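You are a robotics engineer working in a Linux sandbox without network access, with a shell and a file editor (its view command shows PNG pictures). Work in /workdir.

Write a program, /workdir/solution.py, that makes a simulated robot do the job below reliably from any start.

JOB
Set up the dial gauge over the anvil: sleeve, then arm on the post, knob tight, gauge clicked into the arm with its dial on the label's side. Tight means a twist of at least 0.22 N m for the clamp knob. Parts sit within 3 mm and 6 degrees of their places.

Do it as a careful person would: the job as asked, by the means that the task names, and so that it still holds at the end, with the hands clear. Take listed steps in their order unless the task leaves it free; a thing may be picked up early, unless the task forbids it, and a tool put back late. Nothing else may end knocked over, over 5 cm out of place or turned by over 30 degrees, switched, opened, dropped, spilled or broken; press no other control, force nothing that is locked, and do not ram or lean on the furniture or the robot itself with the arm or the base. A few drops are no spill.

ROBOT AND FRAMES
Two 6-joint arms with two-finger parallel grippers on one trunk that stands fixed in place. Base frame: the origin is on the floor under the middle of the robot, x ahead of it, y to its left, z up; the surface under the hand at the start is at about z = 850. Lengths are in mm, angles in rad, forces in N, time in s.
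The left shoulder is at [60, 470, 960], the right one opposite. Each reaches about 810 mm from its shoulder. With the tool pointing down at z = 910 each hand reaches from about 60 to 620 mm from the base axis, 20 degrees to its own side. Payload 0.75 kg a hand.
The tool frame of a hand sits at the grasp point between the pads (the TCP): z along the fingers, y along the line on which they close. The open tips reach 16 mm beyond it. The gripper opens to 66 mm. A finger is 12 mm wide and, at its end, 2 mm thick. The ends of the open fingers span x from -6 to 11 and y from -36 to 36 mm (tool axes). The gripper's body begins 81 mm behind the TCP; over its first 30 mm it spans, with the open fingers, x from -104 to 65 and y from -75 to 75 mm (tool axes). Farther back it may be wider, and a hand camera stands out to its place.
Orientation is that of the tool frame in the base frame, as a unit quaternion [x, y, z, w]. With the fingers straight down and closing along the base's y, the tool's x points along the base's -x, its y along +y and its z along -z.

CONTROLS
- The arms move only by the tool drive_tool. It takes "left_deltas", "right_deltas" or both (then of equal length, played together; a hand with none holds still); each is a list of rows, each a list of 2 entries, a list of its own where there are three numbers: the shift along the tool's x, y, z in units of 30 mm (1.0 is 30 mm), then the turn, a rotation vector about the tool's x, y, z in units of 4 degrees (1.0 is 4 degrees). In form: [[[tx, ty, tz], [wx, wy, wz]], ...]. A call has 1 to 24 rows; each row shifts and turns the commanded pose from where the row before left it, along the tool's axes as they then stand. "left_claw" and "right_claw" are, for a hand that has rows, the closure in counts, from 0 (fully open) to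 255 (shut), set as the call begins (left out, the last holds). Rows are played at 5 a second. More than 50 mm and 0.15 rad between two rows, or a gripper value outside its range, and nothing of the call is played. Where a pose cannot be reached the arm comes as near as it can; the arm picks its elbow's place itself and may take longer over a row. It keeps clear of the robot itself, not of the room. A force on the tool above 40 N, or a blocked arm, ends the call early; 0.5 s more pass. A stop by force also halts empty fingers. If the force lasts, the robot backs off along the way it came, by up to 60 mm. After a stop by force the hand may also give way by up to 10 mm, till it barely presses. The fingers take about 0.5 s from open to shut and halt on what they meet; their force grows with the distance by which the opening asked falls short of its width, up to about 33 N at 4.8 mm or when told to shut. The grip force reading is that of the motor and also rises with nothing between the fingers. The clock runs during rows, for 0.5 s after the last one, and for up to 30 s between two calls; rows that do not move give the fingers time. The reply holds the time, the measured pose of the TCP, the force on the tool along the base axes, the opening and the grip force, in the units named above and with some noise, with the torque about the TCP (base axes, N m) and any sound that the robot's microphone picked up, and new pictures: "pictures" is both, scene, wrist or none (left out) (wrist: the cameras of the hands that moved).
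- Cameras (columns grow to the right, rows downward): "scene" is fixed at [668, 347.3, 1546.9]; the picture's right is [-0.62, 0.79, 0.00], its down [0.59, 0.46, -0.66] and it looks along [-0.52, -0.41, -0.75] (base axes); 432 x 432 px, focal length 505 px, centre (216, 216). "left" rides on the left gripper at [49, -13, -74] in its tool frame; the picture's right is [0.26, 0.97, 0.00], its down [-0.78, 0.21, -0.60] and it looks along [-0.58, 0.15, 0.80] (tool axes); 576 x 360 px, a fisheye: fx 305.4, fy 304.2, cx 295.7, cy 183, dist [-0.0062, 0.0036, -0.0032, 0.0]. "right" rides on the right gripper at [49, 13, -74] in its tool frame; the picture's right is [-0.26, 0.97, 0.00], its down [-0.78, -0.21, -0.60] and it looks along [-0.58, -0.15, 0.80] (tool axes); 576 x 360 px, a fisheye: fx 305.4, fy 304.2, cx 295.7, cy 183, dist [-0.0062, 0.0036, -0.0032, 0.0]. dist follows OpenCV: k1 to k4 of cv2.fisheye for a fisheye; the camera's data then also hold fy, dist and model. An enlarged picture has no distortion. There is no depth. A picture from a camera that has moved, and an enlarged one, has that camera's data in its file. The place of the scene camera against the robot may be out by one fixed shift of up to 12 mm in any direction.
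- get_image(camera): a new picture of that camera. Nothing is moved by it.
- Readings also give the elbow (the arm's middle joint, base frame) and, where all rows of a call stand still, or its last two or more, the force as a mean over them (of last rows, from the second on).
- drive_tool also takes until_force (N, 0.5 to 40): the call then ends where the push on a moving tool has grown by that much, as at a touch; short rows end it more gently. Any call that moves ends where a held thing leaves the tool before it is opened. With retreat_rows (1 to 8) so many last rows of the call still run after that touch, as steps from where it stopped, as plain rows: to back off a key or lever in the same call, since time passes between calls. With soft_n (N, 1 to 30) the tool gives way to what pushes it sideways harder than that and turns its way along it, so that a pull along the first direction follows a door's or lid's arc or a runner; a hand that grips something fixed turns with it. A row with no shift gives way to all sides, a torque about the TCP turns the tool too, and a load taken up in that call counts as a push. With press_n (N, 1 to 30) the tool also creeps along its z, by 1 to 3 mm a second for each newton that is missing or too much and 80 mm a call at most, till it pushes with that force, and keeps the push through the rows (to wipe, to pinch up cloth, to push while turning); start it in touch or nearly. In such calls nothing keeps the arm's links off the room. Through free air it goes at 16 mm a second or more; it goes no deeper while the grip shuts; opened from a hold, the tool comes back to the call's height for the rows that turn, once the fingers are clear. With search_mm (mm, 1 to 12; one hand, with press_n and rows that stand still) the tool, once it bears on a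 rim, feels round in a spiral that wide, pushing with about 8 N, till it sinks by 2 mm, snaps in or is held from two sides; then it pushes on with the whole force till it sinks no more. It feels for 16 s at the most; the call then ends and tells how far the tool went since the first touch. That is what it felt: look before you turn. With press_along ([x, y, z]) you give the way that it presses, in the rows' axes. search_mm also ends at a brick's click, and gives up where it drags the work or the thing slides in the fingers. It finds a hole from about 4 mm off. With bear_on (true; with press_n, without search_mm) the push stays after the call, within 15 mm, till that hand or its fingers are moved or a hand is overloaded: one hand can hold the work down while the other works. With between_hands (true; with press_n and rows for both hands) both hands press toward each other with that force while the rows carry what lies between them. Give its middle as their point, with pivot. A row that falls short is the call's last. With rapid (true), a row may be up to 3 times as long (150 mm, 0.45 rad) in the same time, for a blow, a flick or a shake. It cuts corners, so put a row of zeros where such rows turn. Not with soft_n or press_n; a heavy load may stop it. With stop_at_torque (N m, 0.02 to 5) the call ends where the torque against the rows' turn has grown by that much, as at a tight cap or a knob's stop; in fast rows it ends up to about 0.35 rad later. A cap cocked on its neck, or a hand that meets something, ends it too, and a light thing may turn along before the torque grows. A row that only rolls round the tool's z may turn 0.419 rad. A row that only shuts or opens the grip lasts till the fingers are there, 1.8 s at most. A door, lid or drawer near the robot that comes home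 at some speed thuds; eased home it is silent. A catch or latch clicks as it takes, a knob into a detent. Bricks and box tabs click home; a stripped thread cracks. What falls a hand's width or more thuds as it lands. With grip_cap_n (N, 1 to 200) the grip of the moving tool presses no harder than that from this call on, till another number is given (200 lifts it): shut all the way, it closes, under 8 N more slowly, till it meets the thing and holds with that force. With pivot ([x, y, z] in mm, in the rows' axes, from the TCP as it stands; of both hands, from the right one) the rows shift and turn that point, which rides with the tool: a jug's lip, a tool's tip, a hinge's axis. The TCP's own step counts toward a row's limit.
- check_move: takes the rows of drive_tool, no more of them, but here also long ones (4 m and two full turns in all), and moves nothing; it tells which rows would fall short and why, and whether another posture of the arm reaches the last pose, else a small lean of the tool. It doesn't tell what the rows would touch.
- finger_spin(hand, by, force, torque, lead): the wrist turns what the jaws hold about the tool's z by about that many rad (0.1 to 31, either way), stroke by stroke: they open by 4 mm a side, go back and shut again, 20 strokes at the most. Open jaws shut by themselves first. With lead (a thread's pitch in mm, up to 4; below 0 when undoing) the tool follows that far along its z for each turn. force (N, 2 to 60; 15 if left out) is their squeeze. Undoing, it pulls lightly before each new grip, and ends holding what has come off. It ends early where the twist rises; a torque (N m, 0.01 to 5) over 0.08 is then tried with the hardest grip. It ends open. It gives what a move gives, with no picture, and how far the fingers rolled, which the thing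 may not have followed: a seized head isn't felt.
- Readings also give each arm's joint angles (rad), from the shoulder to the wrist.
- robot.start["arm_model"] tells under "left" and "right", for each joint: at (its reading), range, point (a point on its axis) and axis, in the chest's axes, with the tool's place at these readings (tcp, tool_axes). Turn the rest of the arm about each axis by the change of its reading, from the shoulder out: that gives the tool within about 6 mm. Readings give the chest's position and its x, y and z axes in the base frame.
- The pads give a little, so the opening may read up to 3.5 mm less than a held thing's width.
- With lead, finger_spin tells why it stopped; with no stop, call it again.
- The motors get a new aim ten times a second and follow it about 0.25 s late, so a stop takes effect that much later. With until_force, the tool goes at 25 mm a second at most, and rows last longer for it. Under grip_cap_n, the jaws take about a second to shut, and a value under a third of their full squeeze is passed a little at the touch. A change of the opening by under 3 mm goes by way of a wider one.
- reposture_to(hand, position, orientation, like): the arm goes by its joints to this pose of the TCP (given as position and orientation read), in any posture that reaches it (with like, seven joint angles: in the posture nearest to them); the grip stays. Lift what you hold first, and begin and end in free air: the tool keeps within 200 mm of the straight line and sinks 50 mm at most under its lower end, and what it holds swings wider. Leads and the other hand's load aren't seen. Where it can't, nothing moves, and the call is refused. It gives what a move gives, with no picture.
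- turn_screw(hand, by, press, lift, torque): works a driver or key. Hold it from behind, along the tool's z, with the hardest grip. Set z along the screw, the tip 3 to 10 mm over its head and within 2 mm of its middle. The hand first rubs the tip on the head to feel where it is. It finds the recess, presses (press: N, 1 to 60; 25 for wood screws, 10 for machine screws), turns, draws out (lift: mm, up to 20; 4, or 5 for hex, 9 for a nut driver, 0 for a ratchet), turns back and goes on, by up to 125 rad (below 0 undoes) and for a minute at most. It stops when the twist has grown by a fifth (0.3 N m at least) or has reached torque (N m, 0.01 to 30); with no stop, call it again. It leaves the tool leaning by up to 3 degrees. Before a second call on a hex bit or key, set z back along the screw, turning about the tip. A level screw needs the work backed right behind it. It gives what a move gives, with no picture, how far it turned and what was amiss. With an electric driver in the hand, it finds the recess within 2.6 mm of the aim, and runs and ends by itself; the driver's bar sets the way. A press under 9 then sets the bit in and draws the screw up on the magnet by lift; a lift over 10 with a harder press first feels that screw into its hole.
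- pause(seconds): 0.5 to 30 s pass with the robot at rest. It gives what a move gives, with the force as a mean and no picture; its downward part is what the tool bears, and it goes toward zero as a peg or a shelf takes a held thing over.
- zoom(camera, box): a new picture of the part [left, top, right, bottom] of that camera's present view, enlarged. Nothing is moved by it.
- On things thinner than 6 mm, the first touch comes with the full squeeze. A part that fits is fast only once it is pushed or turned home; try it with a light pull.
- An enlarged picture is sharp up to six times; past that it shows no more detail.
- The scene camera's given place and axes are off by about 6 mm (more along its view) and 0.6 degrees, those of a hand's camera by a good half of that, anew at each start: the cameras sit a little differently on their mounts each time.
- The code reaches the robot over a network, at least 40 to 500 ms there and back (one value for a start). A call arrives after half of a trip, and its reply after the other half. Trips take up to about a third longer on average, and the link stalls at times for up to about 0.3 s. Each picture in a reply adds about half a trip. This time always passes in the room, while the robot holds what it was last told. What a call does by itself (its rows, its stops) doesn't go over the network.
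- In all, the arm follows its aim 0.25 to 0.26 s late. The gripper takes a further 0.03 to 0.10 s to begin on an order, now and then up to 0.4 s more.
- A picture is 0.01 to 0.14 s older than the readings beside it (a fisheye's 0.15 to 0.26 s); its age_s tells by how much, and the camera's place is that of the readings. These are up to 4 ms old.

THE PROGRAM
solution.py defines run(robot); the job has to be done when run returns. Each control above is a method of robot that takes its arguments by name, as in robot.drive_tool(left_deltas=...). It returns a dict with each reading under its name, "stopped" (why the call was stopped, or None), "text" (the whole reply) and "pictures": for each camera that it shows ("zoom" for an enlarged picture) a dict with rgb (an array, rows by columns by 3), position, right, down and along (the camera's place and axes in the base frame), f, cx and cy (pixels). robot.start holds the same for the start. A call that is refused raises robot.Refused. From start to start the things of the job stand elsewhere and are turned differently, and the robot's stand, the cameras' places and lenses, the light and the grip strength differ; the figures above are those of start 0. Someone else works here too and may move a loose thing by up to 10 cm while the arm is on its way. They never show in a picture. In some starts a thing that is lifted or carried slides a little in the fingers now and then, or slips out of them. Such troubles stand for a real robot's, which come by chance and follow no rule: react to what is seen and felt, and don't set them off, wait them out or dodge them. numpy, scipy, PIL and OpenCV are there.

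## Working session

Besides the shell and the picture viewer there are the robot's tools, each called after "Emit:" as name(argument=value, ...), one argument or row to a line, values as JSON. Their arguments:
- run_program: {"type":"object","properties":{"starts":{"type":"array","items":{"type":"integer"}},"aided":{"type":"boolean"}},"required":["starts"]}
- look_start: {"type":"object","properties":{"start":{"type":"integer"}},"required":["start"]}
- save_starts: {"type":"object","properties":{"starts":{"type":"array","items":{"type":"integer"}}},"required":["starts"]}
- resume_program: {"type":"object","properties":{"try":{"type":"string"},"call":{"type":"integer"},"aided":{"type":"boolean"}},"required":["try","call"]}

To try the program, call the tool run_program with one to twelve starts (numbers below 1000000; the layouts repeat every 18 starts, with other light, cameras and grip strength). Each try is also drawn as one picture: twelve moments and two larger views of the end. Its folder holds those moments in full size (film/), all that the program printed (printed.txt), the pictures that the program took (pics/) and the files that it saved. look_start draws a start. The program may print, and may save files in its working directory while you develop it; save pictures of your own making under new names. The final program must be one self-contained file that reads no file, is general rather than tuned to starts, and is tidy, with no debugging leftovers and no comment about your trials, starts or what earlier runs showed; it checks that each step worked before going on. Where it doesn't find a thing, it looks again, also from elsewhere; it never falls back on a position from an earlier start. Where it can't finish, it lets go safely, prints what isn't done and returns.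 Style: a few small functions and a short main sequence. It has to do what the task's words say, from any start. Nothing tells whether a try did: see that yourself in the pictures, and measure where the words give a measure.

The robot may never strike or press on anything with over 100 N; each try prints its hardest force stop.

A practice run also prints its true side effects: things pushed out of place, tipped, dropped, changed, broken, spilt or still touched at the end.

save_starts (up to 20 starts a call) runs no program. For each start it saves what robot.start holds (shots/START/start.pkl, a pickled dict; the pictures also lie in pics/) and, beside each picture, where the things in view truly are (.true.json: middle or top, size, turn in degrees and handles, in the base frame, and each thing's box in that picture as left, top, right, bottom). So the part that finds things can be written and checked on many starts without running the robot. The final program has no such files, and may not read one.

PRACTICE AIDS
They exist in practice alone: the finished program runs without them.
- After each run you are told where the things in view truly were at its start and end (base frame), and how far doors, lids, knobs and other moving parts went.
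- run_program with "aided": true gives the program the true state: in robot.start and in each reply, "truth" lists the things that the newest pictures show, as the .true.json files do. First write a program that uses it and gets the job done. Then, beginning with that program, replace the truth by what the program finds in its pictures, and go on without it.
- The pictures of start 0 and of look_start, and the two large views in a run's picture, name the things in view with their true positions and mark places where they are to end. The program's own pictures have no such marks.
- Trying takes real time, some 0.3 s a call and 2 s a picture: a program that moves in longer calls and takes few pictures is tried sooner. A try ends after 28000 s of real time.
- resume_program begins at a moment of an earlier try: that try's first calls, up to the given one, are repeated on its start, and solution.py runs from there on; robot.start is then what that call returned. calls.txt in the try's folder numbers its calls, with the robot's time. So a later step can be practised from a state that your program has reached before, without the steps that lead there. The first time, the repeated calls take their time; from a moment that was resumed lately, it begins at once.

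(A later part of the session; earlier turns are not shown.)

Emit:
run_program(
  starts=[123,124,108,109,110,111,112,113],
)

```text
start 123: the program ran to its end; ended at 875 s after 383 calls; force stops 0; side effects: none; picture: runs/042_start123/film.png
truly, at the start (base frame, mm): height sleeve middle [371.0, 63.0, 867.0], turned -141.0 degrees; gauge arm middle [348.0, 270.0, 859.0], turned -124.0 degrees; clamp knob middle [453.0, 228.0, 863.0], turned 146.0 degrees; dial gauge middle [352.0, -59.0, 860.0], turned 58.0 degrees; gauge rest middle [440.0, -20.0, 876.0], turned -90.0 degrees; gauge block middle [570.0, 520.0, 884.0], turned -90.0 degrees; gap gauge middle [600.0, 448.0, 882.0], turned -82.0 degrees; gauge block middle [597.0, 520.0, 884.0], turned -87.0 degrees; granite surface plate middle [600.0, 480.0, 865.0], turned -90.0 degrees; gauge stand middle [455.0, 115.0, 902.0], turned -90.0 degrees; parts scale tare button middle [564.0, 245.0, 869.0], slid to -0.0 (shut 0.0, open 2.0); gauge block middle [624.0, 520.0, 884.0], turned -84.0 degrees; parts scale middle [650.0, 300.0, 859.0], turned -90.0 degrees; short shim middle [695.0, 464.0, 851.0], turned -93.0 degrees; short shim middle [711.0, 466.0, 851.0], turned -93.0 degrees; lot card middle [585.0, 135.0, 851.0], turned -86.0 degrees
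truly, at the end (base frame, mm): height sleeve middle [453.0, 155.0, 908.0], turned 134.0 degrees; gauge arm middle [454.0, 121.0, 934.0], turned -89.0 degrees; clamp knob middle [453.0, 155.0, 956.0], turned -67.0 degrees; dial gauge middle [454.0, 82.0, 952.0], turned -87.0 degrees; gauge block middle [570.0, 520.0, 884.0], turned -90.0 degrees; gauge stand middle [454.0, 117.0, 902.0], turned -89.0 degrees; gap gauge middle [600.0, 448.0, 882.0], turned -82.0 degrees; parts scale tare button middle [564.0, 245.0, 869.0], slid to -0.0 (shut 0.0, open 2.0); gauge block middle [597.0, 520.0, 884.0], turned -87.0 degrees; granite surface plate middle [600.0, 480.0, 865.0], turned -90.0 degrees; gauge block middle [624.0, 520.0, 884.0], turned -84.0 degrees
truly, parts that move: parts scale tare button slides from 0 (shut) to 2 (open) mm: -0 at the start, -0 to -0 on the way, -0 at the end
Done: sleeve on the post.
Done: arm on the post.
Done: knob on its stud.
Done: knob tight.
Done: gauge clicked into the arm.

start 124: the program ran to its end; ended at 1453 s after 582 calls; force stops 0; side effects: none; picture: runs/042_start124/film.png
truly, at the start (base frame, mm): height sleeve middle [304.0, -161.0, 867.0], turned 75.0 degrees; gauge arm middle [349.0, 173.0, 859.0], turned 95.0 degrees; clamp knob middle [249.0, -76.0, 863.0], turned 127.0 degrees; dial gauge middle [417.0, -231.0, 913.0], turned -55.0 degrees; gauge rest middle [417.0, -230.0, 876.0], turned -55.0 degrees; gauge stand middle [405.0, -85.0, 902.0], turned -90.0 degrees; parts scale tare button middle [514.0, 45.0, 869.0], slid to -0.0 (shut 0.0, open 2.0); lot card middle [535.0, -65.0, 851.0], turned -86.0 degrees; gap gauge middle [550.0, 248.0, 882.0], turned -82.0 degrees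; ink pad middle [600.0, -200.0, 858.0], turned -90.0 degrees; parts scale middle [600.0, 100.0, 859.0], turned -90.0 degrees; granite surface plate middle [550.0, 280.0, 865.0], turned -90.0 degrees; gauge block middle [574.0, 320.0, 884.0], turned -84.0 degrees
truly, at the end (base frame, mm): height sleeve middle [403.0, -40.0, 907.0], turned -113.0 degrees; gauge arm middle [400.0, -74.0, 934.0], turned -95.0 degrees; clamp knob middle [403.0, -40.0, 956.0], turned -54.0 degrees; dial gauge middle [396.0, -112.0, 953.0], turned -95.0 degrees; gauge rest middle [416.0, -231.0, 876.0], turned -55.0 degrees; gap gauge middle [550.0, 248.0, 882.0], turned -82.0 degrees; granite surface plate middle [550.0, 280.0, 865.0], turned -90.0 degrees; gauge block middle [574.0, 320.0, 884.0], turned -84.0 degrees; gauge stand middle [400.0, -78.0, 902.0], turned -95.0 degrees
truly, parts that move: parts scale tare button slides from 0 (shut) to 2 (open) mm: -0 at the start, -0 to -0 on the way, -0 at the end
Done: sleeve on the post.
Done: arm on the post.
Done: knob on its stud.
Done: knob tight.
Done: gauge clicked into the arm.

start 108: the program ran to its end; ended at 923 s after 422 calls; force stops 0; side effects: none; picture: runs/042_start108/film.png
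truly, at the start (base frame, mm): height sleeve middle [428.0, 208.0, 867.0], turned 160.0 degrees; gauge arm middle [261.0, -9.0, 859.0], turned 92.0 degrees; clamp knob middle [412.0, 142.0, 863.0], turned -37.0 degrees; dial gauge middle [317.0, -16.0, 865.0], turned -33.0 degrees; gauge rest middle [390.0, -120.0, 876.0], turned -90.0 degrees; gauge stand middle [405.0, 15.0, 902.0], turned -90.0 degrees; lot card middle [535.0, 35.0, 851.0], turned -86.0 degrees; parts scale tare button middle [514.0, 145.0, 869.0], slid to -0.0 (shut 0.0, open 2.0); ink pad middle [600.0, -100.0, 858.0], turned -90.0 degrees; gap gauge middle [550.0, 348.0, 882.0], turned -82.0 degrees; gauge block middle [520.0, 420.0, 884.0], turned -90.0 degrees; granite surface plate middle [550.0, 380.0, 865.0], turned -90.0 degrees; gauge block middle [547.0, 420.0, 884.0], turned -87.0 degrees; parts scale middle [600.0, 200.0, 859.0], turned -90.0 degrees; gauge block middle [574.0, 420.0, 884.0], turned -84.0 degrees
truly, at the end (base frame, mm): height sleeve middle [402.0, 60.0, 907.0], turned -106.0 degrees; gauge arm middle [407.0, 27.0, 934.0], turned -83.0 degrees; clamp knob middle [403.0, 60.0, 956.0], turned 123.0 degrees; dial gauge middle [411.0, -12.0, 952.0], turned -83.0 degrees; gauge block middle [520.0, 420.0, 884.0], turned -90.0 degrees; gauge rest middle [393.0, -122.0, 876.0], turned -90.0 degrees; gauge block middle [547.0, 420.0, 884.0], turned -87.0 degrees; gap gauge middle [550.0, 348.0, 882.0], turned -82.0 degrees; granite surface plate middle [550.0, 380.0, 865.0], turned -90.0 degrees; gauge block middle [574.0, 420.0, 884.0], turned -84.0 degrees; parts scale tare button middle [514.0, 145.0, 869.0], slid to -0.0 (shut 0.0, open 2.0); gauge stand middle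 [407.0, 22.0, 902.0], turned -83.0 degrees
truly, parts that move: parts scale tare button slides from 0 (shut) to 2 (open) mm: -0 at the start, -0 to -0 on the way, -0 at the end
Done: sleeve on the post.
Done: arm on the post.
Done: knob on its stud.
Done: knob tight.
Done: gauge clicked into the arm.

start 109: the program ran to its end; ended at 1209 s after 588 calls; force stops 0; side effects: none; picture: runs/042_start109/film.png
truly, at the start (base frame, mm): height sleeve middle [421.0, 126.0, 867.0], turned -27.0 degrees; gauge arm middle [326.0, -88.0, 859.0], turned 55.0 degrees; clamp knob middle [289.0, -174.0, 863.0], turned -8.0 degrees; dial gauge middle [449.0, -22.0, 860.0], turned -104.0 degrees; gauge rest middle [440.0, -270.0, 876.0], turned -90.0 degrees; gauge stand middle [455.0, -135.0, 902.0], turned -90.0 degrees; parts scale tare button middle [564.0, -5.0, 869.0], slid to -0.0 (shut 0.0, open 2.0); gauge block middle [570.0, 270.0, 884.0], turned -90.0 degrees; gap gauge middle [600.0, 198.0, 882.0], turned -82.0 degrees; lot card middle [585.0, -115.0, 851.0], turned -86.0 degrees; granite surface plate middle [600.0, 230.0, 865.0], turned -90.0 degrees; gauge block middle [597.0, 270.0, 884.0], turned -87.0 degrees; ink pad middle [650.0, -250.0, 858.0], turned -90.0 degrees
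truly, at the end (base frame, mm): height sleeve middle [455.0, -97.0, 907.0], turned 105.0 degrees; gauge arm middle [455.0, -131.0, 934.0], turned -90.0 degrees; clamp knob middle [455.0, -97.0, 956.0], turned -86.0 degrees; dial gauge middle [454.0, -169.0, 954.0], turned -91.0 degrees; gauge rest middle [440.0, -270.0, 876.0], turned -90.0 degrees; gauge stand middle [455.0, -135.0, 902.0], turned -91.0 degrees; gauge block middle [570.0, 270.0, 884.0], turned -90.0 degrees; gauge block middle [597.0, 270.0, 884.0], turned -87.0 degrees
truly, parts that move: parts scale tare button slides from 0 (shut) to 2 (open) mm: -0 at the start, -0 to -0 on the way, -0 at the end
Trying again: the sleeve is not where it was.
Done: sleeve on the post.
Done: arm on the post.
Done: knob on its stud.
Done: knob tight.
Trying again: the gauge slipped out of the left hand.
Done: gauge clicked into the arm.

start 110: the program ran to its end; ended at 1090 s after 570 calls; force stops 0; side effects: none; picture: runs/042_start110/film.png
truly, at the start (base frame, mm): height sleeve middle [304.0, 110.0, 867.0], turned -25.0 degrees; gauge arm middle [285.0, 21.0, 859.0], turned 20.0 degrees; clamp knob middle [261.0, -82.0, 863.0], turned -175.0 degrees; dial gauge middle [330.0, -111.0, 860.0], turned -179.0 degrees; gauge rest middle [390.0, -220.0, 876.0], turned -90.0 degrees; gauge stand middle [405.0, -85.0, 902.0], turned -90.0 degrees; parts scale tare button middle [514.0, 45.0, 869.0], slid to -0.0 (shut 0.0, open 2.0); gap gauge middle [550.0, 248.0, 882.0], turned -82.0 degrees; lot card middle [535.0, -65.0, 851.0], turned -86.0 degrees; ink pad middle [600.0, -200.0, 858.0], turned -90.0 degrees; gauge block middle [520.0, 320.0, 884.0], turned -90.0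 degrees; granite surface plate middle [550.0, 280.0, 865.0], turned -90.0 degrees; parts scale middle [600.0, 100.0, 859.0], turned -90.0 degrees; gauge block middle [547.0, 320.0, 884.0], turned -87.0 degrees; gauge block middle [574.0, 320.0, 884.0], turned -84.0 degrees
truly, at the end (base frame, mm): height sleeve middle [408.0, -46.0, 907.0], turned -94.0 degrees; gauge arm middle [409.0, -80.0, 934.0], turned -88.0 degrees; clamp knob middle [408.0, -47.0, 956.0], turned 139.0 degrees; dial gauge middle [409.0, -118.0, 954.0], turned -88.0 degrees; gauge rest middle [390.0, -245.0, 876.0], turned -90.0 degrees; gauge block middle [520.0, 320.0, 884.0], turned -90.0 degrees; gauge block middle [547.0, 320.0, 884.0], turned -87.0 degrees; gap gauge middle [550.0, 248.0, 882.0], turned -82.0 degrees; gauge stand middle [409.0, -85.0, 902.0], turned -88.0 degrees; granite surface plate middle [550.0, 280.0, 865.0], turned -90.0 degrees; gauge block middle [574.0, 320.0, 884.0], turned -84.0 degrees
truly, parts that move: parts scale tare button slides from 0 (shut) to 2 (open) mm: -0 at the start, -0 to -0 on the way, -0 at the end
Done: sleeve on the post.
Done: arm on the post.
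Done: knob on its stud.
Done: knob tight.
Trying again: neither hand can take the gauge.
Done: gauge clicked into the arm.

start 111: the program ran to its end; ended at 1225 s after 639 calls; force stops 0; side effects: none; picture: runs/042_start111/film.png
truly, at the start (base frame, mm): height sleeve middle [303.0, 123.0, 867.0], turned -44.0 degrees; gauge arm middle [293.0, -30.0, 859.0], turned -143.0 degrees; clamp knob middle [264.0, -169.0, 863.0], turned -110.0 degrees; dial gauge middle [365.0, -149.0, 860.0], turned 155.0 degrees; gauge rest middle [430.0, -175.0, 876.0], turned -97.0 degrees; gauge stand middle [405.0, -35.0, 902.0], turned -90.0 degrees; parts scale tare button middle [514.0, 95.0, 869.0], slid to -0.0 (shut 0.0, open 2.0); lot card middle [535.0, -15.0, 851.0], turned -86.0 degrees; ink pad middle [600.0, -150.0, 858.0], turned -90.0 degrees; parts scale middle [600.0, 150.0, 859.0], turned -90.0 degrees; gap gauge middle [550.0, 298.0, 882.0], turned -82.0 degrees; granite surface plate middle [550.0, 330.0, 865.0], turned -90.0 degrees; gauge block middle [520.0, 370.0, 884.0], turned -90.0 degrees; gauge block middle [547.0, 370.0, 884.0], turned -87.0 degrees
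truly, at the end (base frame, mm): height sleeve middle [406.0, 7.0, 907.0], turned 43.0 degrees; gauge arm middle [405.0, -27.0, 934.0], turned -93.0 degrees; clamp knob middle [406.0, 6.0, 956.0], turned -174.0 degrees; dial gauge middle [402.0, -65.0, 954.0], turned -90.0 degrees; gauge block middle [520.0, 370.0, 884.0], turned -90.0 degrees; gauge rest middle [430.0, -175.0, 876.0], turned -97.0 degrees; gauge block middle [547.0, 370.0, 884.0], turned -87.0 degrees; gap gauge middle [550.0, 298.0, 882.0], turned -82.0 degrees; granite surface plate middle [550.0, 330.0, 865.0], turned -90.0 degrees; gauge block middle [574.0, 370.0, 884.0], turned -84.0 degrees; gauge stand middle [405.0, -32.0, 902.0], turned -92.0 degrees
truly, parts that move: parts scale tare button slides from 0 (shut) to 2 (open) mm: -0 at the start, -0 to -0 on the way, -0 at the end
Done: sleeve on the post.
Done: arm on the post.
Trying again: the knob is not where it was.
Trying again: there is no room for that grasp of the knob.
Trying again: neither hand can take the knob.
Done: knob on its stud.
Done: knob tight.
Done: gauge clicked into the arm.

start 112: the program ran to its end; ended at 1125 s after 555 calls; force stops 0; side effects: none; picture: runs/042_start112/film.png
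truly, at the start (base frame, mm): height sleeve middle [244.0, 59.0, 867.0], turned 91.0 degrees; gauge arm middle [327.0, -91.0, 859.0], turned -93.0 degrees; clamp knob middle [274.0, -74.0, 863.0], turned -169.0 degrees; dial gauge middle [348.0, 19.0, 860.0], turned 93.0 degrees; gauge rest middle [390.0, -220.0, 876.0], turned -90.0 degrees; gauge stand middle [405.0, -85.0, 902.0], turned -90.0 degrees; parts scale tare button middle [514.0, 45.0, 869.0], slid to -0.0 (shut 0.0, open 2.0); gap gauge middle [550.0, 248.0, 882.0], turned -82.0 degrees; lot card middle [535.0, -65.0, 851.0], turned -86.0 degrees; gauge block middle [520.0, 320.0, 884.0], turned -90.0 degrees; granite surface plate middle [550.0, 280.0, 865.0], turned -90.0 degrees; parts scale middle [600.0, 100.0, 859.0], turned -90.0 degrees; gauge block middle [547.0, 320.0, 884.0], turned -87.0 degrees; ink pad middle [600.0, -200.0, 858.0], turned -90.0 degrees; gauge block middle [574.0, 320.0, 884.0], turned -84.0 degrees
truly, at the end (base frame, mm): height sleeve middle [400.0, -47.0, 908.0], turned 136.0 degrees; gauge arm middle [403.0, -81.0, 934.0], turned -86.0 degrees; clamp knob middle [400.0, -47.0, 956.0], turned -54.0 degrees; dial gauge middle [405.0, -119.0, 953.0], turned -89.0 degrees; gauge rest middle [390.0, -220.0, 876.0], turned -90.0 degrees; gauge block middle [520.0, 320.0, 884.0], turned -90.0 degrees; gauge block middle [547.0, 320.0, 884.0], turned -87.0 degrees; gap gauge middle [550.0, 248.0, 882.0], turned -82.0 degrees; granite surface plate middle [550.0, 280.0, 865.0], turned -90.0 degrees; gauge stand middle [401.0, -85.0, 902.0], turned -89.0 degrees; gauge block middle [574.0, 320.0, 884.0], turned -84.0 degrees
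truly, parts that move: parts scale tare button slides from 0 (shut) to 2 (open) mm: -0 at the start, -0 to -0 on the way, -0 at the end
Trying again: the sleeve slipped out of the right hand.
Trying again: the sleeve slipped out of the right hand.
Done: sleeve on the post.
Trying again: the arm is not where it was.
Trying again: the arm slipped out of the left hand.
Done: arm on the post.
Done: knob on its stud.
Done: knob tight.
Done: gauge clicked into the arm.

start 113: the program ran to its end; ended at 789 s after 428 calls; force stops 0; side effects: none; picture: runs/042_start113/film.png
truly, at the start (base frame, mm): height sleeve middle [363.0, 151.0, 867.0], turned 100.0 degrees; gauge arm middle [303.0, 33.0, 859.0], turned -72.0 degrees; clamp knob middle [421.0, 159.0, 863.0], turned 174.0 degrees; dial gauge middle [242.0, -93.0, 860.0], turned 98.0 degrees; gauge rest middle [390.0, -120.0, 876.0], turned -90.0 degrees; gauge stand middle [405.0, 15.0, 902.0], turned -90.0 degrees; parts scale tare button middle [514.0, 145.0, 869.0], slid to -0.0 (shut 0.0, open 2.0); lot card middle [535.0, 35.0, 851.0], turned -86.0 degrees; gap gauge middle [550.0, 348.0, 882.0], turned -82.0 degrees; ink pad middle [600.0, -100.0, 858.0], turned -90.0 degrees; gauge block middle [520.0, 420.0, 884.0], turned -90.0 degrees; granite surface plate middle [550.0, 380.0, 865.0], turned -90.0 degrees; gauge block middle [547.0, 420.0, 884.0], turned -87.0 degrees; parts scale middle [600.0, 200.0, 859.0], turned -90.0 degrees; gauge block middle [574.0, 420.0, 884.0], turned -84.0 degrees
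truly, at the end (base frame, mm): height sleeve middle [400.0, 56.0, 907.0], turned -159.0 degrees; gauge arm middle [402.0, 23.0, 934.0], turned -86.0 degrees; clamp knob middle [400.0, 56.0, 956.0], turned 101.0 degrees; dial gauge middle [405.0, -16.0, 954.0], turned -85.0 degrees; gauge block middle [520.0, 420.0, 884.0], turned -90.0 degrees; gauge rest middle [390.0, -120.0, 876.0], turned -90.0 degrees; gauge block middle [547.0, 420.0, 884.0], turned -87.0 degrees; gap gauge middle [550.0, 348.0, 882.0], turned -82.0 degrees; granite surface plate middle [550.0, 380.0, 865.0], turned -90.0 degrees; gauge block middle [574.0, 420.0, 884.0], turned -84.0 degrees; parts scale tare button middle [514.0, 145.0, 869.0], slid to -0.0 (shut 0.0, open 2.0); gauge stand middle [403.0, 19.0, 902.0], turned -86.0 degrees
truly, parts that move: parts scale tare button slides from 0 (shut) to 2 (open) mm: -0 at the start, -0 to -0 on the way, -0 at the end
Done: sleeve on the post.
Done: arm on the post.
Done: knob on its stud.
Done: knob tight.
Done: gauge clicked into the arm.
```

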